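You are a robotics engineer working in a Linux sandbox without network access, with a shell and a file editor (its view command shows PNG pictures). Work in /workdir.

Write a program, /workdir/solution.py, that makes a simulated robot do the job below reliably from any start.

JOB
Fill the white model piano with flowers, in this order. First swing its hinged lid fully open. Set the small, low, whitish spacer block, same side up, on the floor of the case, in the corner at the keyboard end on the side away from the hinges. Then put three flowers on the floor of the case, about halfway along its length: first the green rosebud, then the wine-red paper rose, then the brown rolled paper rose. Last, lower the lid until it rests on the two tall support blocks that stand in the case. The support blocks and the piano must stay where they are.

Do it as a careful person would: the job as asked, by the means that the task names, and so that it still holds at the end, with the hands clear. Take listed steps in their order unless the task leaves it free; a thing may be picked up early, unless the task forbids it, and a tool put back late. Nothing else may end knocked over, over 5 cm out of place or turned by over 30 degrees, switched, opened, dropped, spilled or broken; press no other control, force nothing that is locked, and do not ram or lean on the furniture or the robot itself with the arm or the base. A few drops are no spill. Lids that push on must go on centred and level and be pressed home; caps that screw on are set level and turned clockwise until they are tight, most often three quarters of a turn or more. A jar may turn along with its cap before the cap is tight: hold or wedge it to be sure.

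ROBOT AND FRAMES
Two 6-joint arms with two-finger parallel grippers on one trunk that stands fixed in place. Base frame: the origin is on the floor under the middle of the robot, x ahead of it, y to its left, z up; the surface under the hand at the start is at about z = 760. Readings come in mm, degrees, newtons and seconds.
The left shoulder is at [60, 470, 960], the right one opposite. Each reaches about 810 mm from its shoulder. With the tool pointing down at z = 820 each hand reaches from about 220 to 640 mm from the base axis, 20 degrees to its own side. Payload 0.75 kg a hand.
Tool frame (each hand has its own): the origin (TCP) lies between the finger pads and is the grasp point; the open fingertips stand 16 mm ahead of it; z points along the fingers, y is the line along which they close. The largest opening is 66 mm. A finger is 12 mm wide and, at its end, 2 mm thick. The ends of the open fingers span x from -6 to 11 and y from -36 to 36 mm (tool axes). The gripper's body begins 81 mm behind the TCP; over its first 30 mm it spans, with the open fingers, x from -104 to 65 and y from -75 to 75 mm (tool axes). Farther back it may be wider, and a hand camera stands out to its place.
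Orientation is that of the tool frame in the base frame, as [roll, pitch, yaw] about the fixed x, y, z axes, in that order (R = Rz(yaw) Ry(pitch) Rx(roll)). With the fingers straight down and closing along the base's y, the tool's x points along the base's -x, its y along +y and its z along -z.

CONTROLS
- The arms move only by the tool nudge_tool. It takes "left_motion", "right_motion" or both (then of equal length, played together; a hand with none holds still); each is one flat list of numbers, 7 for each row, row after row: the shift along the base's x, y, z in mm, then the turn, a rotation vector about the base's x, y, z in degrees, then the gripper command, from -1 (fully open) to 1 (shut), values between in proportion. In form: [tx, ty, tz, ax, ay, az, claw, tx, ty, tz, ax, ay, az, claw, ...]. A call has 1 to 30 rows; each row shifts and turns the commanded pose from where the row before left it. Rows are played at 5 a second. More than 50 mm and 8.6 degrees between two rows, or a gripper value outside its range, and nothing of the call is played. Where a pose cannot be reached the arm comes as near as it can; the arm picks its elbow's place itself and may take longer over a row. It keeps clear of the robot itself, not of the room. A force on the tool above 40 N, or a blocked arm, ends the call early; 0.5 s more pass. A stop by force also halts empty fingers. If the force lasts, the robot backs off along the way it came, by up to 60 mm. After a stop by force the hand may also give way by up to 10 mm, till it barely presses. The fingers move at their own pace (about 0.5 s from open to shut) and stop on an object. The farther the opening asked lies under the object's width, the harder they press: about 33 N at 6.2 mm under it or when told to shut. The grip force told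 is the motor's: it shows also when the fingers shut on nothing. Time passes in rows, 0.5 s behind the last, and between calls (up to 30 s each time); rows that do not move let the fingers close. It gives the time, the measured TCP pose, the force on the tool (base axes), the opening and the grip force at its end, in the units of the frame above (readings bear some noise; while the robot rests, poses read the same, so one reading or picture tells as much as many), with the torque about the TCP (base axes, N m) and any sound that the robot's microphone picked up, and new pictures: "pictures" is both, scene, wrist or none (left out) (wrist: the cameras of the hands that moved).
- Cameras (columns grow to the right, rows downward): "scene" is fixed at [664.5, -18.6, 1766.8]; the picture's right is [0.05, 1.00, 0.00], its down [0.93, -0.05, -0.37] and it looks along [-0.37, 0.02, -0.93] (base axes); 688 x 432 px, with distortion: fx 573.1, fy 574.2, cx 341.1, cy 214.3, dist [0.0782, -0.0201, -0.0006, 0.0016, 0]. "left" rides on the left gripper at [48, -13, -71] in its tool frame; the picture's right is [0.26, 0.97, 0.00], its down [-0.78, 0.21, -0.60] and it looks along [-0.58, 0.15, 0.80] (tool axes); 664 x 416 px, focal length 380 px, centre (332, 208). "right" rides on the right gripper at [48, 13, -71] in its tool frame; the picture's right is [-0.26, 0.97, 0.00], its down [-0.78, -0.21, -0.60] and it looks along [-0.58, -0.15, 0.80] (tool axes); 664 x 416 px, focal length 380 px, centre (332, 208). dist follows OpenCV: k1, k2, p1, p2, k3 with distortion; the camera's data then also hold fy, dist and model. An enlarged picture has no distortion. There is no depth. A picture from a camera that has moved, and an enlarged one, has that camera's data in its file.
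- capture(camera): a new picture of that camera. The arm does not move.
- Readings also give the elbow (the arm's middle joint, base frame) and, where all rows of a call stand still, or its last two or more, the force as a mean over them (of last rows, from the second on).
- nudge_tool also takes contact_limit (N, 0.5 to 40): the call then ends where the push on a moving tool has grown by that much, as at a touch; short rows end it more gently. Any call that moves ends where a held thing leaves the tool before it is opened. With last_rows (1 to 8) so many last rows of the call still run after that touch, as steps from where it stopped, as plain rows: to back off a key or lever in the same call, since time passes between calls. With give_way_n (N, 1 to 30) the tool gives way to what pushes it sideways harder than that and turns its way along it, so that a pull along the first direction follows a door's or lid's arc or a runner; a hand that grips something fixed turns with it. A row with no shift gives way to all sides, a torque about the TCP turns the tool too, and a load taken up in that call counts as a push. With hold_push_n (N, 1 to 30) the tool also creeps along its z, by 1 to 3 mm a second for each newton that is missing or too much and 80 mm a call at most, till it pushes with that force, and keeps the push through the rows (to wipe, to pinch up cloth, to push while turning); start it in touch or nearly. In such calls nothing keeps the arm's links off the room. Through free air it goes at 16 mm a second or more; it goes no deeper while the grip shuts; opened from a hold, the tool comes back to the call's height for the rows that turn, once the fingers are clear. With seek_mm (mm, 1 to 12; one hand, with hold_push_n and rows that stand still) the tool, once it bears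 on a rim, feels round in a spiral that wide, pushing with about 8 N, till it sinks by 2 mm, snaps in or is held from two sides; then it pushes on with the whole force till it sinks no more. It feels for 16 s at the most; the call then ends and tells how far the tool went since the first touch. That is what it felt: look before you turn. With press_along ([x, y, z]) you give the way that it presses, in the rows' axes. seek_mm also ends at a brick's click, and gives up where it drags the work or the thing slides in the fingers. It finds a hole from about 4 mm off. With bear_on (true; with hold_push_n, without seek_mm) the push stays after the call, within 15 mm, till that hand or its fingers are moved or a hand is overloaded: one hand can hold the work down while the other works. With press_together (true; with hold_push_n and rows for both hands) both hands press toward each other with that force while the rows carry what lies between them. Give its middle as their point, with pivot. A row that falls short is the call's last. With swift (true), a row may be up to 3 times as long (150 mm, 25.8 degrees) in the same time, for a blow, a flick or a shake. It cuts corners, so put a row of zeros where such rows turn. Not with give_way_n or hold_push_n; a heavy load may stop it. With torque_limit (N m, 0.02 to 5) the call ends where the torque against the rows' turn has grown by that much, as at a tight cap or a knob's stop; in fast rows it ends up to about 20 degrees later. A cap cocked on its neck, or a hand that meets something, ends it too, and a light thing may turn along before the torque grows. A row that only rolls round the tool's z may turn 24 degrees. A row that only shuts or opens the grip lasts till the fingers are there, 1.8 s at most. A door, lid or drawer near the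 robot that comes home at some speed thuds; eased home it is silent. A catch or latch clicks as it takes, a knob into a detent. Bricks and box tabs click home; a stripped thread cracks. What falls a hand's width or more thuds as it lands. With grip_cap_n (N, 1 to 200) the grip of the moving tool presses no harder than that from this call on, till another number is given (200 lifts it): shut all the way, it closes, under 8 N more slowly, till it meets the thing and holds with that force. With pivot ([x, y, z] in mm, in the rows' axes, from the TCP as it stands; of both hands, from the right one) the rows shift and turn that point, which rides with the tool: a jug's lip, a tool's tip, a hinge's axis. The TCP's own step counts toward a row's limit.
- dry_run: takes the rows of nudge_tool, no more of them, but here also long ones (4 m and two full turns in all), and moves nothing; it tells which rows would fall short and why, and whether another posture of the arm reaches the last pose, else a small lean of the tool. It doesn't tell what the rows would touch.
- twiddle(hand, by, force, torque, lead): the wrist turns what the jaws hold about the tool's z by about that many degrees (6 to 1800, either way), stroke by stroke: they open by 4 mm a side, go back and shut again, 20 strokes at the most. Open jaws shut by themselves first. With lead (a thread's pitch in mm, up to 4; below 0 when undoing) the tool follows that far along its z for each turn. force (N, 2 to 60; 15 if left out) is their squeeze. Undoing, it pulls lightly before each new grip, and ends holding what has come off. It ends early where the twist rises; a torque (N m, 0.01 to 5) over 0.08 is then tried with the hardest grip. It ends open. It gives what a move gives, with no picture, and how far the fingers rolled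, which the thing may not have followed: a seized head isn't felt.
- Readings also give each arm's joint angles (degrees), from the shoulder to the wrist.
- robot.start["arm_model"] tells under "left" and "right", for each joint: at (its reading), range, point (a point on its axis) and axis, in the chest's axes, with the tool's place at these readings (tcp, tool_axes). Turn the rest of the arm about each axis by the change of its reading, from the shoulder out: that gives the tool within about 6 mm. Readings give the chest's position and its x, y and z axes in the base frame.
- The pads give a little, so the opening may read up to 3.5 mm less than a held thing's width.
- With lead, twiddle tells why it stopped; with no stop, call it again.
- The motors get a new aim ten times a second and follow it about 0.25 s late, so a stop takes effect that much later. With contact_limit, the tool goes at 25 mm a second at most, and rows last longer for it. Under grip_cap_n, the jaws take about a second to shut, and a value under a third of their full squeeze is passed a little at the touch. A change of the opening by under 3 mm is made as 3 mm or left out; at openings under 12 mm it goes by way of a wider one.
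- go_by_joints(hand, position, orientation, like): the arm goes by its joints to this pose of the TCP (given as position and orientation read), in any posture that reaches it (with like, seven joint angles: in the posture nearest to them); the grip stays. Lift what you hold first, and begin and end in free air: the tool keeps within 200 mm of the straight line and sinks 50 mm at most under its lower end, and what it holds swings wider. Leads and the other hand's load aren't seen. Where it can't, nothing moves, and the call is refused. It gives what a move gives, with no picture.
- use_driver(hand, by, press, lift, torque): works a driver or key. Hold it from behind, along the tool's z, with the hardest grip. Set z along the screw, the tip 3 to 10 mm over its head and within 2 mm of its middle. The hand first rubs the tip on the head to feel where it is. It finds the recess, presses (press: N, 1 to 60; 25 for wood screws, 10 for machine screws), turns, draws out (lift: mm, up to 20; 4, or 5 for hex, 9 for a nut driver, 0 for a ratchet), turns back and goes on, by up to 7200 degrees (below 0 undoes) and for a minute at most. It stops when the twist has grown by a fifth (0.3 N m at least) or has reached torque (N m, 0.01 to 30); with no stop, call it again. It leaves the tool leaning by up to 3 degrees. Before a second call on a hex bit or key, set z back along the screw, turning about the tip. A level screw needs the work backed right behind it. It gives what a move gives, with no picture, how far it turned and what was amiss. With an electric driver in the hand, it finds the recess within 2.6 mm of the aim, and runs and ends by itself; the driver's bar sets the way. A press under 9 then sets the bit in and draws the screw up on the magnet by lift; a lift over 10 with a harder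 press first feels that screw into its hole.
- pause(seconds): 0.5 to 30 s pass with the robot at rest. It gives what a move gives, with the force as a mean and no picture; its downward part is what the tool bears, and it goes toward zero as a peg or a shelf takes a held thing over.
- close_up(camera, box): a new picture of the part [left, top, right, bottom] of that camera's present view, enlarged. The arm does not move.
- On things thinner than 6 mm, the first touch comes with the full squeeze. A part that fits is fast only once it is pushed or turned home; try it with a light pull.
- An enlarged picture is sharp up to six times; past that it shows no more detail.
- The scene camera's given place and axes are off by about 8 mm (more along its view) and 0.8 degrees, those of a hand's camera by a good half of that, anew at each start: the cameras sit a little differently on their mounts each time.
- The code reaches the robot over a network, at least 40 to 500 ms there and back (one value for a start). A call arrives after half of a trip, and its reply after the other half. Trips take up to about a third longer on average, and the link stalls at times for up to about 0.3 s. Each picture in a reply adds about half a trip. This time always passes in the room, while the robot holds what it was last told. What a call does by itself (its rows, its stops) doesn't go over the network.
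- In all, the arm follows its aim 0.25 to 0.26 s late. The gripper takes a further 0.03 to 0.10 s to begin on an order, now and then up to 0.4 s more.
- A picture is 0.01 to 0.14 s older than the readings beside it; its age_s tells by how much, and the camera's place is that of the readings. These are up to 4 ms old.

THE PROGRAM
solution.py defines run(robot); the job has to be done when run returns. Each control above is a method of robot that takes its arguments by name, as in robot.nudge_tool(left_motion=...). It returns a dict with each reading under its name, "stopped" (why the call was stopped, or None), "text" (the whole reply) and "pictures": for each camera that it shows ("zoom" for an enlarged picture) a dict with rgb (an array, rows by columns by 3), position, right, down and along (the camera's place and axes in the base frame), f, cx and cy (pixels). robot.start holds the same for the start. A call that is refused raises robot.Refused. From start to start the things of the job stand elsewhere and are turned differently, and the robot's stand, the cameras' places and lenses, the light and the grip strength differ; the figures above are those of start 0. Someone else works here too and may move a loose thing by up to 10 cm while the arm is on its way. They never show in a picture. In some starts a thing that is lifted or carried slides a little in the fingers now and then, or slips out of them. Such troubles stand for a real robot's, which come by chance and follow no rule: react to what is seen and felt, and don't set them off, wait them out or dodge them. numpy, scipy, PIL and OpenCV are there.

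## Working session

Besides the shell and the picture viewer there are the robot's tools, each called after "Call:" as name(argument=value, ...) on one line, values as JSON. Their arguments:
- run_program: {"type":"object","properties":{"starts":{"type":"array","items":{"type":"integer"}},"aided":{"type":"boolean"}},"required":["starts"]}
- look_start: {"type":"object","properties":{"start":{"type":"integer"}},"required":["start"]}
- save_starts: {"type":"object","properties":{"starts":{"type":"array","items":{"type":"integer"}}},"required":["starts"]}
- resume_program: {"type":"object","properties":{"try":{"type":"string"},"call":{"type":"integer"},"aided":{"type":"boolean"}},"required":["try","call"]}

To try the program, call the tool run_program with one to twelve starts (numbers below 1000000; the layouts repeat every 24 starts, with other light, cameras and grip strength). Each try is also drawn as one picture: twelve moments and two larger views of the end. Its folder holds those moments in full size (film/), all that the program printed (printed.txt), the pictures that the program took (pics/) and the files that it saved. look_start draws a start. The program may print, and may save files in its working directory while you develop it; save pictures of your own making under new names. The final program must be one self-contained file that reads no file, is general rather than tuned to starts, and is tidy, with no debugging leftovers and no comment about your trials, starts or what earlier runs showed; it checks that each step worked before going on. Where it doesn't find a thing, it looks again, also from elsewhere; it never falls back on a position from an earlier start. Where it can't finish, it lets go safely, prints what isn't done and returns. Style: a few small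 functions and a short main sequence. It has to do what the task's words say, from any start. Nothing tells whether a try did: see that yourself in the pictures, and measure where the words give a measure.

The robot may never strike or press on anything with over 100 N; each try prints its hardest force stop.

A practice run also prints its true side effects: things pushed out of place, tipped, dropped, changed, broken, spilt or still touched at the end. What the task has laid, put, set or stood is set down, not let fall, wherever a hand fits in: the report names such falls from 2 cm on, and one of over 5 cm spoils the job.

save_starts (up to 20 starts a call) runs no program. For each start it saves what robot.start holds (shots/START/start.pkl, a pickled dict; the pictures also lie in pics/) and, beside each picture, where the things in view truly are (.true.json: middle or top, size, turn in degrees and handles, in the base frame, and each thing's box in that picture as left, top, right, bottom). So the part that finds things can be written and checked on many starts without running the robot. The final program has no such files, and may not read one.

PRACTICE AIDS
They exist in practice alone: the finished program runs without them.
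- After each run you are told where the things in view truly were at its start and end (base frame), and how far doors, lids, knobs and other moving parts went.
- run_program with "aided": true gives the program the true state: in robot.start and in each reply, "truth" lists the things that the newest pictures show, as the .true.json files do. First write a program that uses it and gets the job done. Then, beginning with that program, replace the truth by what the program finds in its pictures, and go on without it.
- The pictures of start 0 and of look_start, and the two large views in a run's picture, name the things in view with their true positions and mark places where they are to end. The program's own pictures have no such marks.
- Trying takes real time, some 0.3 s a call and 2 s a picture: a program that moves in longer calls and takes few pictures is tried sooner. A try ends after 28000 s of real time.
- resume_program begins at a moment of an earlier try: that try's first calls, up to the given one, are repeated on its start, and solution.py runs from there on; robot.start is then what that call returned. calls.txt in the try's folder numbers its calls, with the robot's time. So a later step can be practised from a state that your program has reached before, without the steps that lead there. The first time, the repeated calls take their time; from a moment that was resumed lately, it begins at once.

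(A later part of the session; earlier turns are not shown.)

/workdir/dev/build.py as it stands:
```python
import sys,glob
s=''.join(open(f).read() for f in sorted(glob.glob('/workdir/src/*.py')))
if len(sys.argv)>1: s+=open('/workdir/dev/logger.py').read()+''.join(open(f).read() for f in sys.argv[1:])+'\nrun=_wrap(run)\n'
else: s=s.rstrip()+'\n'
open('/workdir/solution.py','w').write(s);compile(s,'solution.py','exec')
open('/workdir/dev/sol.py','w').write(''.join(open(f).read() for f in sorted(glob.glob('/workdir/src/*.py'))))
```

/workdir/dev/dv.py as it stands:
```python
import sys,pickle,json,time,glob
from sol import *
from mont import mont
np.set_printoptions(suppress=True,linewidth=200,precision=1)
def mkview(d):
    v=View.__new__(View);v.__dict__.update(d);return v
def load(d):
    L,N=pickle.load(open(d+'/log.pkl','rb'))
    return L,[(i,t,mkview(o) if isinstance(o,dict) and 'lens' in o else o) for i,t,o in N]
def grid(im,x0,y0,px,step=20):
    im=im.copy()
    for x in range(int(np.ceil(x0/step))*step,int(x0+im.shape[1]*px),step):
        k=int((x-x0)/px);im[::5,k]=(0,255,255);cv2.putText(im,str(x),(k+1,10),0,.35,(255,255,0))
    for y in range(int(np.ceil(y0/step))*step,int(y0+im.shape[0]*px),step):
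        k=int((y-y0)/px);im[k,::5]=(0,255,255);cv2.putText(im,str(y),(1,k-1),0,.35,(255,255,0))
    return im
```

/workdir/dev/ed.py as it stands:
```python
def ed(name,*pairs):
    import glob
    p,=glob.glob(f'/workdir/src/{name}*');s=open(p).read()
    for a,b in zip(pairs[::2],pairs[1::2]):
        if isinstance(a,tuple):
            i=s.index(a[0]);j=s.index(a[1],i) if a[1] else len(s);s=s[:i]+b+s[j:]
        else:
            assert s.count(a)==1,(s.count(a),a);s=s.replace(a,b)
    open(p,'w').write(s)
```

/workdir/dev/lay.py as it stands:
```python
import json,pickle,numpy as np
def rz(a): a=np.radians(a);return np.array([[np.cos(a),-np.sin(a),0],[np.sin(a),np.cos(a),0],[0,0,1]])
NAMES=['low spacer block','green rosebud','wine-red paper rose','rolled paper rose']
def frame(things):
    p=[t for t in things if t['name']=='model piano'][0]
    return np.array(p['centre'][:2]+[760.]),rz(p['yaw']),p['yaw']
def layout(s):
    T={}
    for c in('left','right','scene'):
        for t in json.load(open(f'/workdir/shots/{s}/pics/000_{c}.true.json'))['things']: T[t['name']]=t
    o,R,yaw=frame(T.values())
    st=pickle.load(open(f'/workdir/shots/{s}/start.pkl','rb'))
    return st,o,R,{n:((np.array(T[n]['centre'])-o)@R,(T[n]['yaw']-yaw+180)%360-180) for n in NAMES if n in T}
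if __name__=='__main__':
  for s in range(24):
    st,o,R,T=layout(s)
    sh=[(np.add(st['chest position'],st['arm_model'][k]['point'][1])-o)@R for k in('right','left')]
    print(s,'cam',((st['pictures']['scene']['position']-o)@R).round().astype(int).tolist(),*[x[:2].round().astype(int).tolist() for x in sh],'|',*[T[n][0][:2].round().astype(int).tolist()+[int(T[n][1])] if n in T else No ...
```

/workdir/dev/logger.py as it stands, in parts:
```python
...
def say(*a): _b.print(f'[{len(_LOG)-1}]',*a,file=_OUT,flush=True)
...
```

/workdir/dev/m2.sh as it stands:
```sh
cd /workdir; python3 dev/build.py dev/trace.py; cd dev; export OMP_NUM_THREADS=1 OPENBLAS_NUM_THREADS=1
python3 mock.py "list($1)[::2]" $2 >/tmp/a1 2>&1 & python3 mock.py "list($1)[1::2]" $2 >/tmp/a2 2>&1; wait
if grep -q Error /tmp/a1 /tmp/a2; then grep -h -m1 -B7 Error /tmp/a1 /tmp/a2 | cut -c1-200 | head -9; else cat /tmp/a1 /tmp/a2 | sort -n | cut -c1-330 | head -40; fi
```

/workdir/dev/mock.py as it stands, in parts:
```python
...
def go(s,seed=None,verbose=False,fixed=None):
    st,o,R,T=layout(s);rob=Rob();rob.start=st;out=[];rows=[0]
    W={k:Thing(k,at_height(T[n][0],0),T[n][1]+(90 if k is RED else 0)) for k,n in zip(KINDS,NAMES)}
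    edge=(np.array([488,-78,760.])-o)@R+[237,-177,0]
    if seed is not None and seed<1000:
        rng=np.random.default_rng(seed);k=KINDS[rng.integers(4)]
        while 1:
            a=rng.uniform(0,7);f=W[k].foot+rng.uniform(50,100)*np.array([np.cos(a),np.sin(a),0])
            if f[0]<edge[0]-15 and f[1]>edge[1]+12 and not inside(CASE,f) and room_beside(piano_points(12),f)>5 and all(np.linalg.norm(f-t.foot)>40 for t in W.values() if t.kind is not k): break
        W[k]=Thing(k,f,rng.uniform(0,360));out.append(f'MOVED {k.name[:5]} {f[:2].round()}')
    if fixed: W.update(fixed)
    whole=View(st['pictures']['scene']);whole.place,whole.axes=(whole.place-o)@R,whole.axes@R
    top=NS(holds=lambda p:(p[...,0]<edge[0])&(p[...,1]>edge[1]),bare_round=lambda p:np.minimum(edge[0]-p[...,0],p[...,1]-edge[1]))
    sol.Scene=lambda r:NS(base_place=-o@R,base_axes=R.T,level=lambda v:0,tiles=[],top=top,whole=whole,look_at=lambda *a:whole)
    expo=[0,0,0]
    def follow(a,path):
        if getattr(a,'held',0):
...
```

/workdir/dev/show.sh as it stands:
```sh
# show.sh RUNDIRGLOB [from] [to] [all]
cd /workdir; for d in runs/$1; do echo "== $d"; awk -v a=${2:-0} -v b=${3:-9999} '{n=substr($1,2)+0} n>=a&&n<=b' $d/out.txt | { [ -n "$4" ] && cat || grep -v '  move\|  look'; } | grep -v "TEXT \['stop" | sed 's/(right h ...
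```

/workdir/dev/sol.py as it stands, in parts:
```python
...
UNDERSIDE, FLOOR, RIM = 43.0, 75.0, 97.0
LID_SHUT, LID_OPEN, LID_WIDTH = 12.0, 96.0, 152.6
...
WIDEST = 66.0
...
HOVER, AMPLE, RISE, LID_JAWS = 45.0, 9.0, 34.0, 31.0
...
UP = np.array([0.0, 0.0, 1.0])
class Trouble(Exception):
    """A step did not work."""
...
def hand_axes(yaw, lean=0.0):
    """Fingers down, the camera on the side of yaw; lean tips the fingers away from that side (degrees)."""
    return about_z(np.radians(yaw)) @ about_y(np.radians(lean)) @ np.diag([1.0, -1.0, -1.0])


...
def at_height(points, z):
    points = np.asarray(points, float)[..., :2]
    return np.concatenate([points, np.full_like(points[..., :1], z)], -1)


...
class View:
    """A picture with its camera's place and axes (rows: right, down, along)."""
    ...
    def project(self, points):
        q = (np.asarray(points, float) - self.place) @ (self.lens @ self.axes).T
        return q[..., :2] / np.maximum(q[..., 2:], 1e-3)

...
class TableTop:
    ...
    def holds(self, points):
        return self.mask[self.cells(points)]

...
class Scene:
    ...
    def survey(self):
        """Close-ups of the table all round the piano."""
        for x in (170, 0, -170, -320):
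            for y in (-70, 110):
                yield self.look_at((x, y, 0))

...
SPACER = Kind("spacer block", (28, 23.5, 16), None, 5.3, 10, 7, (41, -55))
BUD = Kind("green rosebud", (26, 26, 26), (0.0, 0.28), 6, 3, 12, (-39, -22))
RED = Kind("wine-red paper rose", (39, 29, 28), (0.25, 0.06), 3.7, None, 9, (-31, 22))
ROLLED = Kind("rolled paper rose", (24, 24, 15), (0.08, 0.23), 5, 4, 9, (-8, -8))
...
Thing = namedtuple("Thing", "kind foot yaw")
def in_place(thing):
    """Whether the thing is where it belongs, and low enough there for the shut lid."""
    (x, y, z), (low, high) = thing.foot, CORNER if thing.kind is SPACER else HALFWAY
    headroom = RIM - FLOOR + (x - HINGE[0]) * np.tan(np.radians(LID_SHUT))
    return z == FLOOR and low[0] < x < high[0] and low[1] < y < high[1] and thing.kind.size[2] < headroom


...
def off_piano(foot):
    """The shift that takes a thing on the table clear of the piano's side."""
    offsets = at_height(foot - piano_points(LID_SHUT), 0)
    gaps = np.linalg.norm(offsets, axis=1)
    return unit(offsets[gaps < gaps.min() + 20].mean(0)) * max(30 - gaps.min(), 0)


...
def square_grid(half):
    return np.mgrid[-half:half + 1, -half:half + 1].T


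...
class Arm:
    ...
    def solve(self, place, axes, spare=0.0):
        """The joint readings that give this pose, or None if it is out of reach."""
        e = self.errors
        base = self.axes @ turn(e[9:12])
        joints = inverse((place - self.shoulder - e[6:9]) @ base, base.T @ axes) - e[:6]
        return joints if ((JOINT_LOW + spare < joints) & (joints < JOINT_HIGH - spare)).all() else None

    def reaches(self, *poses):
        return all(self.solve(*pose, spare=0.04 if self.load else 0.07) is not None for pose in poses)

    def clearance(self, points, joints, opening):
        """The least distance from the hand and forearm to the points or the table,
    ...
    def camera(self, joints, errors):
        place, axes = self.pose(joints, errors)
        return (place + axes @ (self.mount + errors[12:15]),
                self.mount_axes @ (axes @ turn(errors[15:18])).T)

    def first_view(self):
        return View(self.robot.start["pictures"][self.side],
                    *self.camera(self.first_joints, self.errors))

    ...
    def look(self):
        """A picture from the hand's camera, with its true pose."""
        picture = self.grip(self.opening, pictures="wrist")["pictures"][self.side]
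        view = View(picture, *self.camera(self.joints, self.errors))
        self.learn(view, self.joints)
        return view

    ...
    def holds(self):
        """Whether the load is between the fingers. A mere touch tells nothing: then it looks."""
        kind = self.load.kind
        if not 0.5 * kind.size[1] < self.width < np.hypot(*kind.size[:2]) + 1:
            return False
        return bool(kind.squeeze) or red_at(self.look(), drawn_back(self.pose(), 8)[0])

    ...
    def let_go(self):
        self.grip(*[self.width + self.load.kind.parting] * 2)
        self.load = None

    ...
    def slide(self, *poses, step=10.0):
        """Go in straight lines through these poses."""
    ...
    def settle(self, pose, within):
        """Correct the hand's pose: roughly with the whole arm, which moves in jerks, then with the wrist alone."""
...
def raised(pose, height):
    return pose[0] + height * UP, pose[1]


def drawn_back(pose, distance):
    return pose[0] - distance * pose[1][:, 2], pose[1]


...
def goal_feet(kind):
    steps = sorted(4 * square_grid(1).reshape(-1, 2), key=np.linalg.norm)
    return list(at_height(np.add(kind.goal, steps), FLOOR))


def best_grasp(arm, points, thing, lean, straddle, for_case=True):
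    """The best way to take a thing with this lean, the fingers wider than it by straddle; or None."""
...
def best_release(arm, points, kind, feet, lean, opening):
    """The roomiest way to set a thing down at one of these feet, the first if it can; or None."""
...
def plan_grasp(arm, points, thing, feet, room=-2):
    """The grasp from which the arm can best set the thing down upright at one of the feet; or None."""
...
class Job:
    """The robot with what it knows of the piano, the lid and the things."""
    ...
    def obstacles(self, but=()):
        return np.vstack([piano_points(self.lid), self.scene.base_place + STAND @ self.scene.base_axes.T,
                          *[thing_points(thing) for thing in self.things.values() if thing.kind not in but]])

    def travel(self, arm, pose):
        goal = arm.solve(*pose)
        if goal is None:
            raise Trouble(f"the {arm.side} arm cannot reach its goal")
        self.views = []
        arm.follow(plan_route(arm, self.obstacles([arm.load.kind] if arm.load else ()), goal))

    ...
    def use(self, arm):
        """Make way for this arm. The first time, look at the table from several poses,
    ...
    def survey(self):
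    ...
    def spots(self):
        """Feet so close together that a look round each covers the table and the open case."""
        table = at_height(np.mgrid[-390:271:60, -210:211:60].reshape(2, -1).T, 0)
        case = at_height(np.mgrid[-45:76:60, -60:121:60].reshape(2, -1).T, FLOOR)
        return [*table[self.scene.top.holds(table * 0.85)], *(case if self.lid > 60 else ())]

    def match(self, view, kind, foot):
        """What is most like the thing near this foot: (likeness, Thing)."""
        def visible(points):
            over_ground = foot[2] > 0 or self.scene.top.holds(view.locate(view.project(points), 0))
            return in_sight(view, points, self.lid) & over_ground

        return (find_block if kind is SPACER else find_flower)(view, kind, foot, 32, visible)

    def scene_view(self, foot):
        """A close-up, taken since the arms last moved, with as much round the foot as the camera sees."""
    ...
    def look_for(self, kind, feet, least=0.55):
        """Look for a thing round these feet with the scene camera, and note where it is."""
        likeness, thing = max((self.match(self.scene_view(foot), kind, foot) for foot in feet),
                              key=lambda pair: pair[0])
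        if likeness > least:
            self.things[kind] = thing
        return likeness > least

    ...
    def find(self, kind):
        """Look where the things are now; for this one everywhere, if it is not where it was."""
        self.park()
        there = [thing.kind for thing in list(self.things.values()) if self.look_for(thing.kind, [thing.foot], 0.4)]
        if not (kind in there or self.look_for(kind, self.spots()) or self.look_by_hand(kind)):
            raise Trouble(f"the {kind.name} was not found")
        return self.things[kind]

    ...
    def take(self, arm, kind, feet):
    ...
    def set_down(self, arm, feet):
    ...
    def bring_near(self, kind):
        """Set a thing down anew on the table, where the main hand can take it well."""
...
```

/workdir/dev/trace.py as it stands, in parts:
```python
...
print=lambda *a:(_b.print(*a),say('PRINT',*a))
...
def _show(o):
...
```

View /workdir/view/a.png

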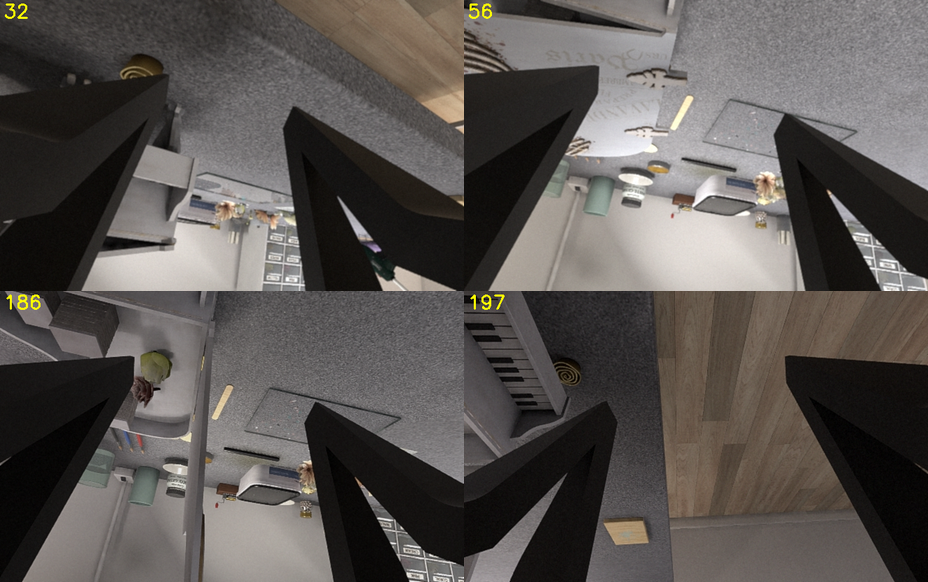

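```bash
cd /workdir/dev; cat > e9.py <<'E'
from ed import ed
ed('25', 'def tints(', '''def coverage(view, kind, lid_angle, by_hand=True):
    """At which of the search's cells the view would show such a thing whole; by hand, past the fingers."""
    levels = []
    for points in SEARCH_CELLS + 0.7 * kind.size[2] * UP:
        shown = in_sight(view, points, lid_angle)
        if by_hand:
            column, row = np.moveaxis(view.project(points) / view.size, 2, 0)
            shown &= ((row < 0.22) | (abs(column - 0.5) < 0.17)) & (np.linalg.norm(points - view.place, axis=2) < 280)
        levels.append(cv2.erode(shown.astype(np.uint8), None) > 0)
    return np.array(levels)


def tints(''',
'def in_sight(', '''# The cells of a search, on the table and on the case's floor.
SEARCH_CELLS = np.array([at_height(np.mgrid[-390:271:12, -230:211:12].T, z) for z in (0, FLOOR)])


def in_sight(''')
ed('30', '''    def first_view(self):
        return View(self.robot.start["pictures"][self.side],
                    *self.camera(self.first_joints, self.errors))
''', '''    def view_at(self, joints):
        """The hand's first picture, with the pose that its camera has at these joint readings."""
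        return View(self.robot.start["pictures"][self.side], *self.camera(joints, self.errors))
''')
ed('40', ('def goal_feet', 'def best_grasp'), '''def goal_feet(kind, step):
    feet = at_height(np.add(kind.goal, sorted(step * square_grid(1).reshape(-1, 2), key=np.linalg.norm)), FLOOR)
    return [foot for foot in feet if in_place(Thing(kind, foot, 0))]


''',
'''    for straddle, least in ((20, 3), (10, -1)):
        options = []
''', '''    outward = off_piano(thing.foot) / 30
    for straddle, least, short in ((20, 3, 0), (10, 0, 0), (10, 0, 4), (10, -1, 8)):
        options, target = [], thing._replace(foot=thing.foot + short * outward)
''',
'best_grasp(arm, points, thing, lean, straddle, feet', 'best_grasp(arm, points, target, lean, straddle, feet',
'feet[:5]', 'feet',
'''upright at one of the feet; or None."""
    outward''', '''upright at one of the feet; or None.
    What lies partly under the piano is taken short of its middle."""
    outward''',
('def way_out', 'def stop_at'), '''def way_out(grasp):
    """The poses that lift a load out of the case, or off the table and away from the piano."""
    pose = grasp.pose[0] + off_piano(grasp.foot), grasp.pose[1]
    return raised(pose, 6), raised(pose, RISE if grasp.foot[2] else 25)


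''')
ed('20', '* max(30 - gaps.min(), 0)', '* max(30 - gaps.min(), 0) * (foot[2] == 0)')
ed('60', '[arm.first_view()], np', '[arm.view_at(arm.first_joints)], np', '[arm.first_view() for arm', '[arm.view_at(arm.first_joints) for arm',
('    def look_by_hand', '    def find('), '''    def lookouts(self, kind):
        """The hands' free poses over the table, as (arm, pose, the cells that it shows)."""
        points = self.obstacles()
        for arm, spot, yaw in product(self.arms, self.spots(), range(0, 360, 45)):
            for pose in (spot + 70 * UP, hand_axes(yaw, 10)), (spot + 130 * UP, hand_axes(yaw, -15)):
                if arm.reaches(pose) and arm.clearance(points, arm.solve(*pose), WIDEST) > 20:
                    yield arm, pose, coverage(arm.view_at(arm.solve(*pose)), kind, self.lid)

    def look_by_hand(self, kind):
        """Look for a thing with the hands' cameras: first near its last place, where the scene camera cannot see."""
        last = self.things[kind].foot if kind in self.things else np.zeros(3)
        odds = self.scene.top.holds(SEARCH_CELLS) / (1 + (np.linalg.norm(SEARCH_CELLS - last, axis=3) / 110) ** 6)
        odds[coverage(self.scene.whole, kind, self.lid, by_hand=False)] /= 100
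        lookouts = list(self.lookouts(kind))
        for _ in range(10):
            arm, pose, shown = lookouts.pop(np.argmax([odds[shown].sum() for _, _, shown in lookouts]))
            odds[shown] /= 10
            self.use(arm)
            arm.opening = WIDEST
            self.travel(arm, pose)
            view = arm.look()
            if self.look_for(kind, [f for f in self.spots() if np.linalg.norm(f - view.place) < 300], 0.6, view):
                return True
        return False

''',
'''    def look_for(self, kind, feet, least=0.55):
        """Look for a thing round these feet with the scene camera, and note where it is."""
        likeness, thing = max((self.match(self.scene_view(foot), kind, foot) for foot in feet),
''', '''    def look_for(self, kind, feet, least=0.55, view=None):
        """Look for a thing round these feet, in this view or with the scene camera, and note where it is."""
        likeness, thing = max((self.match(view or self.scene_view(foot), kind, foot) for foot in feet),
''',
'foot = thing.foot + at_height(shift', 'foot = grasp.foot + at_height(shift',
'''                    self.take(arm, kind, [foot])
                    self.set_down(arm, [foot])
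                    return
''', '''                    return self.carry(arm, kind, [foot])
''',
'    def release(self', '''    def carry(self, arm, kind, feet):
        self.take(arm, kind, feet)
        self.set_down(arm, feet)

    def release(self''',
('    def put(self', '    def review'), '''    def goal_for(self, kind):
        """Feet as near to its goal as can be to which the main hand can carry the thing; or None."""
        for step, room in ((4, 1), (9, 1), (4, -1.5), (14, -1.5)):
            if plan_grasp(self.main, self.obstacles([kind]), self.things[kind], goal_feet(kind, step), room):
                return goal_feet(kind, step)
        return None

    def put(self, kind):
        for _ in range(3):
            if in_place(self.find(kind)):
                return
            self.use(self.main)
            feet = self.goal_for(kind)
            if feet:
                self.carry(self.main, kind, feet)
            else:
                self.bring_near(kind)
        raise Trouble(f"the {kind.name} is not in its place")

''')
ed('10', 'accumulate, islice', 'accumulate, islice, product')
E
python3 e9.py; sed -i "s/room_beside(piano_points(12),f)>5/room_beside(piano_points(12),f)>4/" mock.py; bash m2.sh '[2,5,15,23,*range(1010,1400,24),*range(1013,1400,24)]' 2>&1 | sed 's/HIGH[^e]*e[0-9-]*//g' | cut -c1-170
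```

```text
2 None r-15 18 > 9[  50 -150] | s 10 18 > 3 | g 35 16 > 5 | w 30 17 >-0 | r 30 17 > 5 | [0, 0, 120] 248 s cpu 10
5 None r-15 18 > 9[  50 -150] | s 10  9 > 3 | g-35 17 > 7 | w-35 11 > 1 | r 30 17 > 5 | [0, 0, 120] 256 s cpu 5
15 None r-15 17 > 9[  10 -150] | s 20  6 >-0 | g-25  4 > 6 | w-20  5 > 5 | r 35 13 > 7 |   [24, 0, 165] 252 s cpu 6
23 None r-25 18 > 9[  20 -150] | s -5 18 > 4 | g-25  8 > 6 | w 40  4 > 2 | r-25 17 > 9 | [0, 0, 122] 259 s cpu 6
```

```bash
cd /workdir/dev; cat > x21.py <<'E'

# ---- dev: plant a thing near/under the piano after the lid is open
import os as _os
_CASES=[(ROLLED,-74,-109),(ROLLED,-28,-119),(ROLLED,40,-120),(RED,54,0),(RED,44,45),(SPACER,52,30),(SPACER,84,-60),(BUD,80,-108),(BUD,52,14)]
_swing=Job.swing_lid
def _plant(job,goal):
    global room_beside
    _swing(job,goal)
    n=int(_os.getcwd().split('start')[-1])-140
    if goal!=LID_OPEN or not 0<=n<len(_CASES) or hasattr(job,'planted'): return
    job.planted=1
    kind,x,y=_CASES[n];foot=np.array([x,y,0.]);arm=job.helper if x<45 and y<0 else job.main
    old=job.find(kind);job.use(arm)
    rb,room_beside=room_beside,lambda *a:99
    try:
        job.take(arm,kind,[foot]);points=job.obstacles([kind])
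        r=best_release(arm,points,kind,[foot],arm.load.lean,arm.width+kind.parting)
    finally: room_beside=rb
    say('PLANT',_show(r))
    out=(r.pose[0]+1.3*off_piano(foot),r.pose[1])
    job.travel(arm,raised(out,22));arm.look();arm.settle(raised(out,6),2);arm.slide(raised(r.pose,4),step=4);arm.settle(raised(r.pose,2),1.5)
    arm.let_go();arm.slide(drawn_back(arm.pose(),HOVER),step=6);job.things[kind]=old;say('PLANTED')
Job.swing_lid=_plant
E
cd ..; python3 dev/build.py dev/trace.py dev/x21.py; cd dev; cat > q3.py <<'E'
import mock,sol
from dv import *
def fm(robot):
    job=Job(robot);job.survey()
    for k,last,lid in((ROLLED,(10,-150),96),(RED,(121,0),96),(ROLLED,(-130,-130),12)):
        job.lid=lid;job.things[k]=Thing(k,at_height(last,0),0);job.look_for=lambda *a:False;t=time.time()
        job.use=lambda a:0;job.travel=lambda a,p:print(a.side[0],p[0].astype(int).tolist(),round(np.degrees(np.arctan2(*p[1][1::-1,0]))),end='; ')
        job.look_by_hand(k);print(time.time()-t)
sol.run=fm;mock.go(0,None,True)
E
python3 q3.py
```

```text
l [90, -150, 130] 0; r [150, -30, 70] 45; l [-150, -150, 70] 180; l [30, -150, 70] -90; r [150, 30, 70] 45; l [-30, -150, 70] -90; r [75, 0, 145] 45; l [-210, -150, 70] 180; r [90, -150, 70] -45; r [150, 90, 70] 45; 2.3262977600097656
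r [150, 90, 70] 45; r [150, -30, 70] 45; r [90, 90, 130] 90; r [210, -30, 70] 45; l [30, -150, 70] -90; r [150, 150, 70] 45; r [210, -30, 70] 0; r [75, -60, 145] -45; r [90, 150, 70] 45; r [75, 0, 145] 45; 2.286222219467163
l [-150, -150, 70] 180; l [-150, -150, 70] -135; l [-30, -150, 70] -90; l [-210, -90, 70] -90; l [30, -150, 70] -90; l [-270, -150, 70] -90; l [-210, -150, 70] 180; r [150, -90, 70] 0; r [90, 90, 70] 45; l [90, -150, 70] -45; 1.871938943862915
0 None [0, 0, 0] 7 s cpu 7
```

Call:
run_program(starts=[122,123,126,140,141,142,143,144,145,146,147,148], aided=true)

```text
start 122: the program ran to its end; ended at 470 s after 210 calls; force stops 0; side effects: none; picture: runs/051_start122/film.png
truly, at the start (base frame, mm): piano lid middle [534.0, -33.0, 873.0], turned to 11.9 degrees (shut 12.0, open 96.0); low spacer block middle [458.0, -163.0, 768.0], turned 74.0 degrees; green rosebud middle [346.0, -49.0, 773.0], turned -7.0 degrees; piano case top [549.0, -22.0, 835.0], turned -135.0 degrees; wine-red paper rose middle [396.0, -106.0, 774.0], turned -152.0 degrees; rolled paper rose middle [576.0, 148.0, 768.0], turned -128.0 degrees; tall support block middle [480.0, -3.0, 853.0], turned -135.0 degrees; tall support block middle [566.0, -88.0, 853.0], turned -135.0 degrees; model piano middle [523.0, -42.0, 808.0], turned -135.0 degrees
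truly, at the end (base frame, mm): piano lid middle [534.0, -33.0, 873.0], turned to 11.9 degrees (shut 12.0, open 96.0); green rosebud middle [538.0, 0.0, 848.0], turned 119.0 degrees; piano case top [549.0, -22.0, 835.0], turned -135.0 degrees; wine-red paper rose middle [553.0, -35.0, 849.0], turned 154.0 degrees; rolled paper rose middle [519.0, -36.0, 843.0], turned -179.0 degrees; piece of cream muslin middle [484.0, -686.0, 860.0], its own corners [[508.0, -564.0, 861.0], [364.0, -699.0, 861.0], [457.0, -802.0, 861.0], [601.0, -668.0, 861.0]], 100% lying open; sanding block middle [566.0, -325.0, 775.0], turned -45.0 degrees
truly, parts that move: piano lid turns from 12 (shut) to 96 (open) degrees: 11.9 at the start, 11.9 to 96 on the way, 11.9 at the end

start 123: the program ran to its end; ended at 403 s after 188 calls; force stops 0; side effects: none; picture: runs/051_start123/film.png
truly, at the start (base frame, mm): piano lid middle [499.0, -68.0, 873.0], turned to 11.9 degrees (shut 12.0, open 96.0); low spacer block middle [448.0, -224.0, 768.0], turned 167.0 degrees; piano case front corner top [415.0, -68.0, 835.0], turned -135.0 degrees; green rosebud middle [288.0, -83.0, 773.0], turned 94.0 degrees; piano case top [513.0, -57.0, 835.0], turned -135.0 degrees; wine-red paper rose middle [344.0, -129.0, 774.0], turned -21.0 degrees; rolled paper rose middle [551.0, 86.0, 768.0], turned 123.0 degrees; tall support block middle [530.0, -124.0, 853.0], turned -135.0 degrees; model piano middle [488.0, -78.0, 808.0], turned -135.0 degrees; sanding block middle [530.0, -361.0, 775.0], turned -45.0 degrees
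truly, at the end (base frame, mm): piano lid middle [499.0, -68.0, 873.0], turned to 11.9 degrees (shut 12.0, open 96.0); piano case top [513.0, -57.0, 835.0], turned -135.0 degrees; rolled paper rose middle [481.0, -67.0, 843.0], turned -111.0 degrees; piece of cream muslin middle [449.0, -721.0, 860.0], its own corners [[473.0, -599.0, 861.0], [329.0, -734.0, 861.0], [422.0, -838.0, 861.0], [566.0, -703.0, 861.0]], 100% lying open; sanding block middle [530.0, -361.0, 775.0], turned -45.0 degrees; sponge middle [647.0, -484.0, 776.0]
truly, parts that move: piano lid turns from 12 (shut) to 96 (open) degrees: 11.9 at the start, 11.9 to 96 on the way, 11.9 at the end

start 126: the program ran to its end; ended at 368 s after 184 calls; force stops 0; side effects: none; picture: runs/051_start126/film.png
truly, at the start (base frame, mm): piano lid middle [499.0, -68.0, 873.0], turned to 11.9 degrees (shut 12.0, open 96.0); low spacer block middle [451.0, -214.0, 768.0], turned -98.0 degrees; piano case front corner top [415.0, -68.0, 835.0], turned -135.0 degrees; green rosebud middle [308.0, -98.0, 773.0], turned 13.0 degrees; piano case top [513.0, -57.0, 835.0], turned -135.0 degrees; wine-red paper rose middle [393.0, -181.0, 774.0], turned -1.0 degrees; rolled paper rose middle [410.0, 82.0, 768.0], turned 98.0 degrees; tall support block middle [445.0, -38.0, 853.0], turned -135.0 degrees; tall support block middle [530.0, -124.0, 853.0], turned -135.0 degrees; model piano middle [488.0, -78.0, 808.0], turned -135.0 degrees
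truly, at the end (base frame, mm): piano lid middle [499.0, -68.0, 873.0], turned to 11.9 degrees (shut 12.0, open 96.0); piano case top [513.0, -57.0, 835.0], turned -135.0 degrees; rolled paper rose middle [483.0, -66.0, 843.0], turned -174.0 degrees; piece of cream muslin middle [449.0, -721.0, 860.0], its own corners [[473.0, -599.0, 861.0], [329.0, -734.0, 861.0], [422.0, -838.0, 861.0], [566.0, -703.0, 861.0]], 100% lying open; sanding block middle [530.0, -361.0, 775.0], turned -45.0 degrees; sponge middle [647.0, -484.0, 776.0]
truly, parts that move: piano lid turns from 12 (shut) to 96 (open) degrees: 11.9 at the start, 11.9 to 96 on the way, 11.9 at the end
Trouble: the rolled paper rose is not where it was

start 140: the program ran to its end; ended at 503 s after 258 calls; force stops 0; side effects: none; picture: runs/051_start140/film.png
truly, at the start (base frame, mm): piano lid middle [499.0, -68.0, 873.0], turned to 11.9 degrees (shut 12.0, open 96.0); low spacer block middle [438.0, -226.0, 768.0], turned -135.0 degrees; green rosebud middle [325.0, -88.0, 773.0], turned 95.0 degrees; piano case top [513.0, -57.0, 835.0], turned -135.0 degrees; wine-red paper rose middle [413.0, -173.0, 774.0], turned -144.0 degrees; rolled paper rose middle [600.0, 207.0, 768.0], turned 67.0 degrees; tall support block middle [530.0, -124.0, 853.0], turned -135.0 degrees; model piano middle [488.0, -78.0, 808.0], turned -135.0 degrees; sanding block middle [530.0, -361.0, 775.0], turned -45.0 degrees
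truly, at the end (base frame, mm): piano lid middle [499.0, -68.0, 873.0], turned to 11.9 degrees (shut 12.0, open 96.0); piano case top [513.0, -57.0, 835.0], turned -135.0 degrees; rolled paper rose middle [483.0, -69.0, 843.0], turned 172.0 degrees; piece of cream muslin middle [449.0, -721.0, 860.0], its own corners [[473.0, -599.0, 861.0], [329.0, -734.0, 861.0], [422.0, -838.0, 861.0], [566.0, -703.0, 861.0]], 100% lying open; sanding block middle [530.0, -361.0, 775.0], turned -45.0 degrees; sponge middle [647.0, -484.0, 776.0]
truly, parts that move: piano lid turns from 12 (shut) to 96 (open) degrees: 11.9 at the start, 11.9 to 96 on the way, 11.9 at the end

start 141: the program ran to its end; ended at 635 s after 286 calls; force stops 0; side effects: none; picture: runs/051_start141/film.png
truly, at the start (base frame, mm): piano lid middle [499.0, -68.0, 873.0], turned to 11.9 degrees (shut 12.0, open 96.0); low spacer block middle [453.0, -216.0, 768.0], turned 130.0 degrees; green rosebud middle [335.0, -20.0, 773.0], turned -78.0 degrees; piano case top [513.0, -57.0, 835.0], turned -135.0 degrees; wine-red paper rose middle [323.0, -94.0, 774.0], turned 42.0 degrees; rolled paper rose middle [572.0, 156.0, 768.0], turned 175.0 degrees; tall support block middle [530.0, -124.0, 853.0], turned -135.0 degrees; model piano middle [488.0, -78.0, 808.0], turned -135.0 degrees
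truly, at the end (base frame, mm): piano lid middle [551.0, -17.0, 923.0], turned to 96.0 degrees (shut 12.0, open 96.0); low spacer block middle [422.0, -65.0, 843.0], turned 140.0 degrees; piano case front corner top [415.0, -70.0, 835.0], turned -134.0 degrees; green rosebud middle [505.0, -34.0, 848.0], turned -12.0 degrees; piano case top [514.0, -58.0, 835.0], turned -134.0 degrees; wine-red paper rose middle [526.0, -68.0, 849.0], turned 160.0 degrees; rolled paper rose middle [421.0, 26.0, 768.0], turned -122.0 degrees; piece of cream muslin middle [449.0, -721.0, 860.0], its own corners [[473.0, -599.0, 861.0], [329.0, -734.0, 861.0], [422.0, -837.0, 861.0], [566.0, -703.0, 861.0]], 100% lying open; sanding block middle [530.0, -361.0, 775.0], turned -45.0 degrees; sponge middle [647.0, -484.0, 776.0]; tall support block middle [531.0, -124.0, 853.0], turned -134.0 degrees
truly, parts that move: piano lid turns from 12 (shut) to 96 (open) degrees: 11.9 at the start, 11.9 to 96 on the way, 96 at the end
Trouble: the rolled paper rose is not where it was
Trouble: the rolled paper rose is not where it was
Trouble: the rolled paper rose is not where it was
Trouble: the rolled paper rose is not where it was
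Trouble: the rolled paper rose is not where it was
Trouble: the rolled paper rose is not where it was
Trouble: the rolled paper rose is not where it was
Trouble: the rolled paper rose is not where it was
Not done: set the rolled paper rose in the case; see that all lie in their places; lower the lid

start 142: the program ran to its end; ended at 671 s after 302 calls; force stops 0; side effects: rose rolled was dropped, not set down; rolled paper rose was let fall 12 cm into its place; picture: runs/051_start142/film.png
truly, at the start (base frame, mm): piano lid middle [534.0, -104.0, 873.0], turned to 11.9 degrees (shut 12.0, open 96.0); low spacer block middle [489.0, -243.0, 768.0], turned -24.0 degrees; piano case front corner top [450.0, -103.0, 835.0], turned -135.0 degrees; green rosebud middle [384.0, -35.0, 773.0], turned -68.0 degrees; piano case top [549.0, -92.0, 835.0], turned -135.0 degrees; wine-red paper rose middle [325.0, -105.0, 774.0], turned -162.0 degrees; rolled paper rose middle [579.0, 124.0, 768.0], turned -105.0 degrees; tall support block middle [566.0, -159.0, 853.0], turned -135.0 degrees; model piano middle [523.0, -113.0, 808.0], turned -135.0 degrees; sanding block middle [566.0, -396.0, 775.0], turned -45.0 degrees
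truly, at the end (base frame, mm): piano lid middle [586.0, -52.0, 923.0], turned to 96.0 degrees (shut 12.0, open 96.0); low spacer block middle [455.0, -104.0, 843.0], turned 135.0 degrees; piano case front corner top [450.0, -103.0, 835.0], turned -135.0 degrees; green rosebud middle [425.0, -66.0, 773.0], turned -66.0 degrees; piano case top [549.0, -92.0, 835.0], turned -135.0 degrees; wine-red paper rose middle [325.0, -105.0, 774.0], turned -162.0 degrees; rolled paper rose middle [363.0, -108.0, 771.0], turned -176.0 degrees; sanding block middle [566.0, -396.0, 775.0], turned -45.0 degrees; piece of cream muslin middle [484.0, -757.0, 860.0], its own corners [[508.0, -635.0, 861.0], [364.0, -769.0, 861.0], [457.0, -873.0, 861.0], [601.0, -738.0, 861.0]], 100% lying open; tall support block middle [566.0, -159.0, 853.0], turned -135.0 degrees
truly, parts that move: piano lid turns from 12 (shut) to 96 (open) degrees: 11.9 at the start, 11.9 to 96 on the way, 96 at the end
Trouble: the left arm has no clear way
Trouble: the left arm has no clear way
Trouble: the right arm was stopped: stopped in row 30 (right hand): the held thing left the tool; the commanded pose is now the measured one
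Trouble: no hand reaches the green rosebud
Trouble: no hand reaches the green rosebud
Trouble: no hand reaches the green rosebud
Trouble: no hand reaches the green rosebud
Trouble: no hand reaches the green rosebud
Trouble: no hand reaches the green rosebud
Trouble: no hand reaches the green rosebud
Not done: set the green rosebud in the case; set the wine-red paper rose in the case; set the rolled paper rose in the case; see that all lie in their places; lower the lid

start 143: the program ran to its end; ended at 549 s after 288 calls; force stops 0; side effects: none; picture: runs/051_start143/film.png
truly, at the start (base frame, mm): piano lid middle [499.0, -68.0, 873.0], turned to 11.9 degrees (shut 12.0, open 96.0); low spacer block middle [431.0, -219.0, 768.0], turned 24.0 degrees; green rosebud middle [309.0, -49.0, 773.0], turned 128.0 degrees; piano case top [513.0, -57.0, 835.0], turned -135.0 degrees; wine-red paper rose middle [403.0, -150.0, 774.0], turned 66.0 degrees; rolled paper rose middle [636.0, 134.0, 768.0], turned 105.0 degrees; tall support block middle [445.0, -38.0, 853.0], turned -135.0 degrees; tall support block middle [530.0, -124.0, 853.0], turned -135.0 degrees; model piano middle [488.0, -78.0, 808.0], turned -135.0 degrees
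truly, at the end (base frame, mm): piano lid middle [499.0, -68.0, 873.0], turned to 11.9 degrees (shut 12.0, open 96.0); green rosebud middle [499.0, -39.0, 848.0], turned -77.0 degrees; piano case top [513.0, -57.0, 835.0], turned -135.0 degrees; rolled paper rose middle [486.0, -74.0, 843.0], turned 155.0 degrees; piece of cream muslin middle [449.0, -721.0, 860.0], its own corners [[473.0, -599.0, 861.0], [329.0, -734.0, 861.0], [422.0, -838.0, 861.0], [566.0, -703.0, 861.0]], 100% lying open; sanding block middle [530.0, -361.0, 775.0], turned -45.0 degrees; sponge middle [647.0, -484.0, 776.0]
truly, parts that move: piano lid turns from 12 (shut) to 96 (open) degrees: 11.9 at the start, 11.9 to 96 on the way, 11.9 at the end

start 144: the program ran to its end; ended at 599 s after 376 calls; force stops 0; side effects: none; picture: runs/051_start144/film.png
truly, at the start (base frame, mm): piano lid middle [499.0, -68.0, 873.0], turned to 11.9 degrees (shut 12.0, open 96.0); low spacer block middle [465.0, -206.0, 768.0], turned 151.0 degrees; green rosebud middle [376.0, -119.0, 773.0], turned -112.0 degrees; piano case top [513.0, -57.0, 835.0], turned -135.0 degrees; wine-red paper rose middle [416.0, -177.0, 774.0], turned -46.0 degrees; rolled paper rose middle [556.0, 184.0, 768.0], turned 31.0 degrees; tall support block middle [530.0, -124.0, 853.0], turned -135.0 degrees; model piano middle [488.0, -78.0, 808.0], turned -135.0 degrees; sanding block middle [530.0, -361.0, 775.0], turned -45.0 degrees
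truly, at the end (base frame, mm): piano lid middle [499.0, -68.0, 873.0], turned to 11.9 degrees (shut 12.0, open 96.0); green rosebud middle [498.0, -40.0, 848.0], turned -42.0 degrees; piano case top [513.0, -57.0, 835.0], turned -135.0 degrees; rolled paper rose middle [488.0, -74.0, 843.0], turned -164.0 degrees; sanding block middle [530.0, -361.0, 775.0], turned -45.0 degrees; piece of cream muslin middle [449.0, -721.0, 860.0], its own corners [[473.0, -599.0, 861.0], [329.0, -734.0, 861.0], [422.0, -838.0, 861.0], [566.0, -703.0, 861.0]], 100% lying open; tall support block middle [530.0, -124.0, 853.0], turned -135.0 degrees
truly, parts that move: piano lid turns from 12 (shut) to 96 (open) degrees: 11.9 at the start, 11.9 to 96 on the way, 11.9 at the end
Trouble: the wine-red paper rose is not in the right hand

start 145: the program ran to its end; ended at 487 s after 217 calls; force stops 0; side effects: none; picture: runs/051_start145/film.png
truly, at the start (base frame, mm): piano lid middle [534.0, -104.0, 873.0], turned to 11.9 degrees (shut 12.0, open 96.0); low spacer block middle [432.0, -233.0, 768.0], turned 16.0 degrees; green rosebud middle [351.0, -114.0, 773.0], turned -149.0 degrees; piano case top [549.0, -92.0, 835.0], turned -135.0 degrees; wine-red paper rose middle [394.0, -192.0, 774.0], turned -26.0 degrees; rolled paper rose middle [556.0, 18.0, 768.0], turned -3.0 degrees; tall support block middle [480.0, -73.0, 853.0], turned -135.0 degrees; tall support block middle [566.0, -159.0, 853.0], turned -135.0 degrees; model piano middle [523.0, -113.0, 808.0], turned -135.0 degrees
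truly, at the end (base frame, mm): piano lid middle [534.0, -104.0, 873.0], turned to 11.9 degrees (shut 12.0, open 96.0); green rosebud middle [535.0, -66.0, 848.0], turned -166.0 degrees; piano case top [549.0, -92.0, 835.0], turned -135.0 degrees; rolled paper rose middle [520.0, -108.0, 843.0], turned 11.0 degrees; sanding block middle [566.0, -396.0, 775.0], turned -45.0 degrees; piece of cream muslin middle [484.0, -757.0, 860.0], its own corners [[508.0, -635.0, 861.0], [364.0, -769.0, 861.0], [457.0, -873.0, 861.0], [601.0, -738.0, 861.0]], 100% lying open; tall support block middle [566.0, -159.0, 853.0], turned -135.0 degrees
truly, parts that move: piano lid turns from 12 (shut) to 96 (open) degrees: 11.9 at the start, 11.9 to 96 on the way, 11.9 at the end

start 146: the program ran to its end; ended at 485 s after 217 calls; force stops 0; side effects: none; picture: runs/051_start146/film.png
truly, at the start (base frame, mm): piano lid middle [534.0, -33.0, 873.0], turned to 11.9 degrees (shut 12.0, open 96.0); low spacer block middle [458.0, -163.0, 768.0], turned 74.0 degrees; green rosebud middle [346.0, -49.0, 773.0], turned -7.0 degrees; piano case top [549.0, -22.0, 835.0], turned -135.0 degrees; wine-red paper rose middle [396.0, -106.0, 774.0], turned -152.0 degrees; rolled paper rose middle [576.0, 148.0, 768.0], turned -128.0 degrees; tall support block middle [480.0, -3.0, 853.0], turned -135.0 degrees; tall support block middle [566.0, -88.0, 853.0], turned -135.0 degrees; model piano middle [523.0, -42.0, 808.0], turned -135.0 degrees
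truly, at the end (base frame, mm): piano lid middle [534.0, -33.0, 873.0], turned to 11.9 degrees (shut 12.0, open 96.0); green rosebud middle [538.0, 2.0, 848.0], turned 105.0 degrees; piano case top [548.0, -22.0, 835.0], turned -135.0 degrees; rolled paper rose middle [517.0, -35.0, 843.0], turned -4.0 degrees; piece of cream muslin middle [484.0, -686.0, 860.0], its own corners [[508.0, -564.0, 861.0], [364.0, -699.0, 861.0], [457.0, -802.0, 861.0], [601.0, -668.0, 861.0]], 100% lying open; sanding block middle [566.0, -325.0, 775.0], turned -45.0 degrees
truly, parts that move: piano lid turns from 12 (shut) to 96 (open) degrees: 11.9 at the start, 11.9 to 96 on the way, 11.9 at the end
Trouble: the right arm was stopped: stopped in row 26 (right hand): the held thing left the tool; the commanded pose is now the measured one

start 147: the program ran to its end; ended at 685 s after 459 calls; force stops 0; side effects: rose wine was dropped, not set down; picture: runs/051_start147/film.png
truly, at the start (base frame, mm): piano lid middle [499.0, -68.0, 873.0], turned to 11.9 degrees (shut 12.0, open 96.0); low spacer block middle [448.0, -224.0, 768.0], turned 167.0 degrees; green rosebud middle [288.0, -83.0, 773.0], turned 94.0 degrees; piano case top [513.0, -57.0, 835.0], turned -135.0 degrees; wine-red paper rose middle [344.0, -129.0, 774.0], turned -21.0 degrees; rolled paper rose middle [551.0, 86.0, 768.0], turned 123.0 degrees; model piano middle [488.0, -78.0, 808.0], turned -135.0 degrees; tall support block middle [530.0, -124.0, 853.0], turned -135.0 degrees
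truly, at the end (base frame, mm): piano lid middle [499.0, -68.0, 873.0], turned to 11.9 degrees (shut 12.0, open 96.0); green rosebud middle [498.0, -40.0, 848.0], turned 45.0 degrees; piano case top [513.0, -57.0, 835.0], turned -135.0 degrees; rolled paper rose middle [486.0, -71.0, 843.0], turned -105.0 degrees; piece of cream muslin middle [449.0, -721.0, 860.0], its own corners [[473.0, -599.0, 861.0], [329.0, -734.0, 861.0], [422.0, -837.0, 861.0], [566.0, -703.0, 861.0]], 100% lying open; sanding block middle [530.0, -361.0, 775.0], turned -45.0 degrees
truly, parts that move: piano lid turns from 12 (shut) to 96 (open) degrees: 11.9 at the start, 11.9 to 96 on the way, 11.9 at the end
Trouble: the green rosebud is not where it was
Trouble: the wine-red paper rose is not in the right hand
Trouble: the right arm cannot reach its goal
Trouble: the wine-red paper rose is not in the right hand

start 148: the program ran to its end; ended at 551 s after 299 calls; force stops 0; side effects: none; picture: runs/051_start148/film.png
truly, at the start (base frame, mm): piano lid middle [499.0, -68.0, 873.0], turned to 11.9 degrees (shut 12.0, open 96.0); low spacer block middle [452.0, -214.0, 768.0], turned -113.0 degrees; green rosebud middle [337.0, -132.0, 773.0], turned 62.0 degrees; piano case top [513.0, -57.0, 835.0], turned -135.0 degrees; wine-red paper rose middle [417.0, -167.0, 774.0], turned 135.0 degrees; rolled paper rose middle [591.0, 191.0, 768.0], turned -53.0 degrees; tall support block middle [445.0, -38.0, 853.0], turned -135.0 degrees; tall support block middle [530.0, -124.0, 853.0], turned -135.0 degrees; model piano middle [488.0, -78.0, 808.0], turned -135.0 degrees; sanding block middle [530.0, -361.0, 775.0], turned -45.0 degrees
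truly, at the end (base frame, mm): piano lid middle [499.0, -68.0, 873.0], turned to 11.9 degrees (shut 12.0, open 96.0); piano case top [513.0, -57.0, 835.0], turned -135.0 degrees; rolled paper rose middle [487.0, -75.0, 843.0], turned -45.0 degrees; piece of cream muslin middle [449.0, -721.0, 860.0], its own corners [[473.0, -599.0, 861.0], [329.0, -734.0, 861.0], [422.0, -838.0, 861.0], [566.0, -703.0, 861.0]], 100% lying open; sanding block middle [530.0, -361.0, 775.0], turned -45.0 degrees; sponge middle [647.0, -484.0, 776.0]
truly, parts that move: piano lid turns from 12 (shut) to 96 (open) degrees: 11.9 at the start, 11.9 to 96 on the way, 11.9 at the end
Trouble: the wine-red paper rose is not in the right hand
```

```bash
cd /workdir/dev; rm -rf src_051; cp -r ../src src_051; N=300 bash show.sh 051_start147 | grep -v free_hand | grep -A14 -m1 "find wine.*" >/dev/null;  N=300 bash show.sh 051_start147 150 440| grep -v free_hand | cut -c1-105; echo; N=300 bash show.sh 051_start142 50 175| grep -v free_hand | cut -c1-105
```

```text
== runs/051_start147
[177] best_release right wine-r -20 35.10 -> [-27. 26. 75.] yaw -135 lean -20 open 35 room 4.2
[181] TEXT ['heard: thud']
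[183] PRINT Trouble: the wine-red paper rose is not in the right hand
[185] PRINT Trouble: the right arm cannot reach its goal
[201] find wine-r -> [73.5 13.3 0. ] 76 T [73.5 12.7 14. ] tilt 0
[201] plan -> [73.5 13.3 0. ] yaw 391 lean 30 open 44 room 1.5
[203] match wine-r -> 0.97 [75.2 14. 0. ] 29 T [73.5 12.7 14. ] tilt 0
[286] best_release right wine-r 30 36.00 -> [-31. 22. 75.] yaw 45 lean 30 open 36 room 4.6
[290] TEXT ['heard: thud']
[292] PRINT Trouble: the wine-red paper rose is not in the right hand
[310] find wine-r -> [95.6 15.8 0. ] -81 T [96.2 14.1 14. ] tilt 0
[310] plan -> [95.6 15.8 0. ] yaw 54 lean 45 open 54 room 3.0
[312] match wine-r -> 0.94 [93.9 14.7 0. ] 44 T [96.2 14.1 14. ] tilt 0
[413] best_release right wine-r 45 33.90 -> [-31. 26. 75.] yaw 45 lean 45 open 34 room -1.9
[427] find wine-r -> [-28. 27.3 75. ] 85 T [-29.7 26.9 89. ] tilt 0
[427] find rolled -> [ 20.7 -150.1 0. ] 88 T [ 19.8 -151.3 8. ] tilt 0
[427] plan -> [ 20.7 -150.1 0. ] yaw 283 lean 25 open 44 room 18.0
[429] match rolled -> 0.99 [ 20.3 -148.1 0. ] -86 T [ 19.8 -151.3 8. ] tilt 0
[433] best_release right rolled 25 30.90 -> [-4. -4. 75.] yaw 0 lean 25 open 31 room 6.1

== runs/051_start142
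[50] match rolled -> 0.94 [ -49.9 -147.3 0. ] 67 T [ -50.9 -149.9 8. ] tilt 0
[55] best_release left rolled 40 32.00 -> [120. -85. 0.] yaw -75 lean 40 open 32 room 6.7
[61] bring_near rolled -> None
[64] lid_angle_in -> 12.00
[76] lid_angle_in -> 96.25
[79] find rolled -> [120. -86.1 0. ] 48 T [120.9 -87. 8. ] tilt 0
[79] plan -> [120. -86.1 0. ] yaw 288 lean 40 open 44 room 3.5
[82] match rolled -> 0.95 [119.2 -83.7 0. ] -64 T [120.9 -87. 8. ] tilt 0
[89] PLANT [ 40. -120. 0.] yaw -75 lean 40 open 32 room -0.4
[97] PLANTED
[101] find spacer -> [114.8 67. 0. ] 111 T [116. 67.9 8. ] tilt 0
[105] find_mount right -> True
[105] plan -> [114.8 67. 0. ] yaw 201 lean -5 open 48 room 16.0
[107] match spacer -> 1.03 [114.8 67. 0. ] 111 T [116. 67.9 8. ] tilt 0
[112] best_release right spacer -5 34.80 -> [ 41. -55. 75.] yaw 0 lean -5 open 35 room 2.5
[123] find spacer -> [ 41. -54.5 75. ] 90 T [ 41.7 -54.4 83. ] tilt 0
[142] look_by_hand green -> True
[142] find green -> [ 33.3 -107.7 0. ] 66 T [ 34.6 -108.2 13. ] tilt 0
[143] plan -> [ 32.8 -114.7 0. ] yaw 96 lean -40 open 36 room 0.1
[145] match green -> 0.47 [ 37.6 -120.5 0. ] -39 T [ 34.6 -108.2 13. ] tilt 0
[145] plan -> [ 37.6 -120.5 0. ] yaw 96 lean -40 open 46 room 5.0
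[147] match green -> 0.53 [ 37.5 -118.3 0. ] -40 T [ 34.6 -108.2 13. ] tilt 0
[151] best_release right green -40 29.90 -> [-39. -22. 75.] yaw -150 lean -40 open 30 room 4.2
[152] TEXT ['heard: thud']
[152] PRINT Trouble: the right arm was stopped: stopped in row 30 : the held thing left the tool
[175] look_by_hand green -> True
[175] find green -> [ 44.3 -101.3 0. ] 6 T [ 36.1 -102.5 13. ] tilt 0
```

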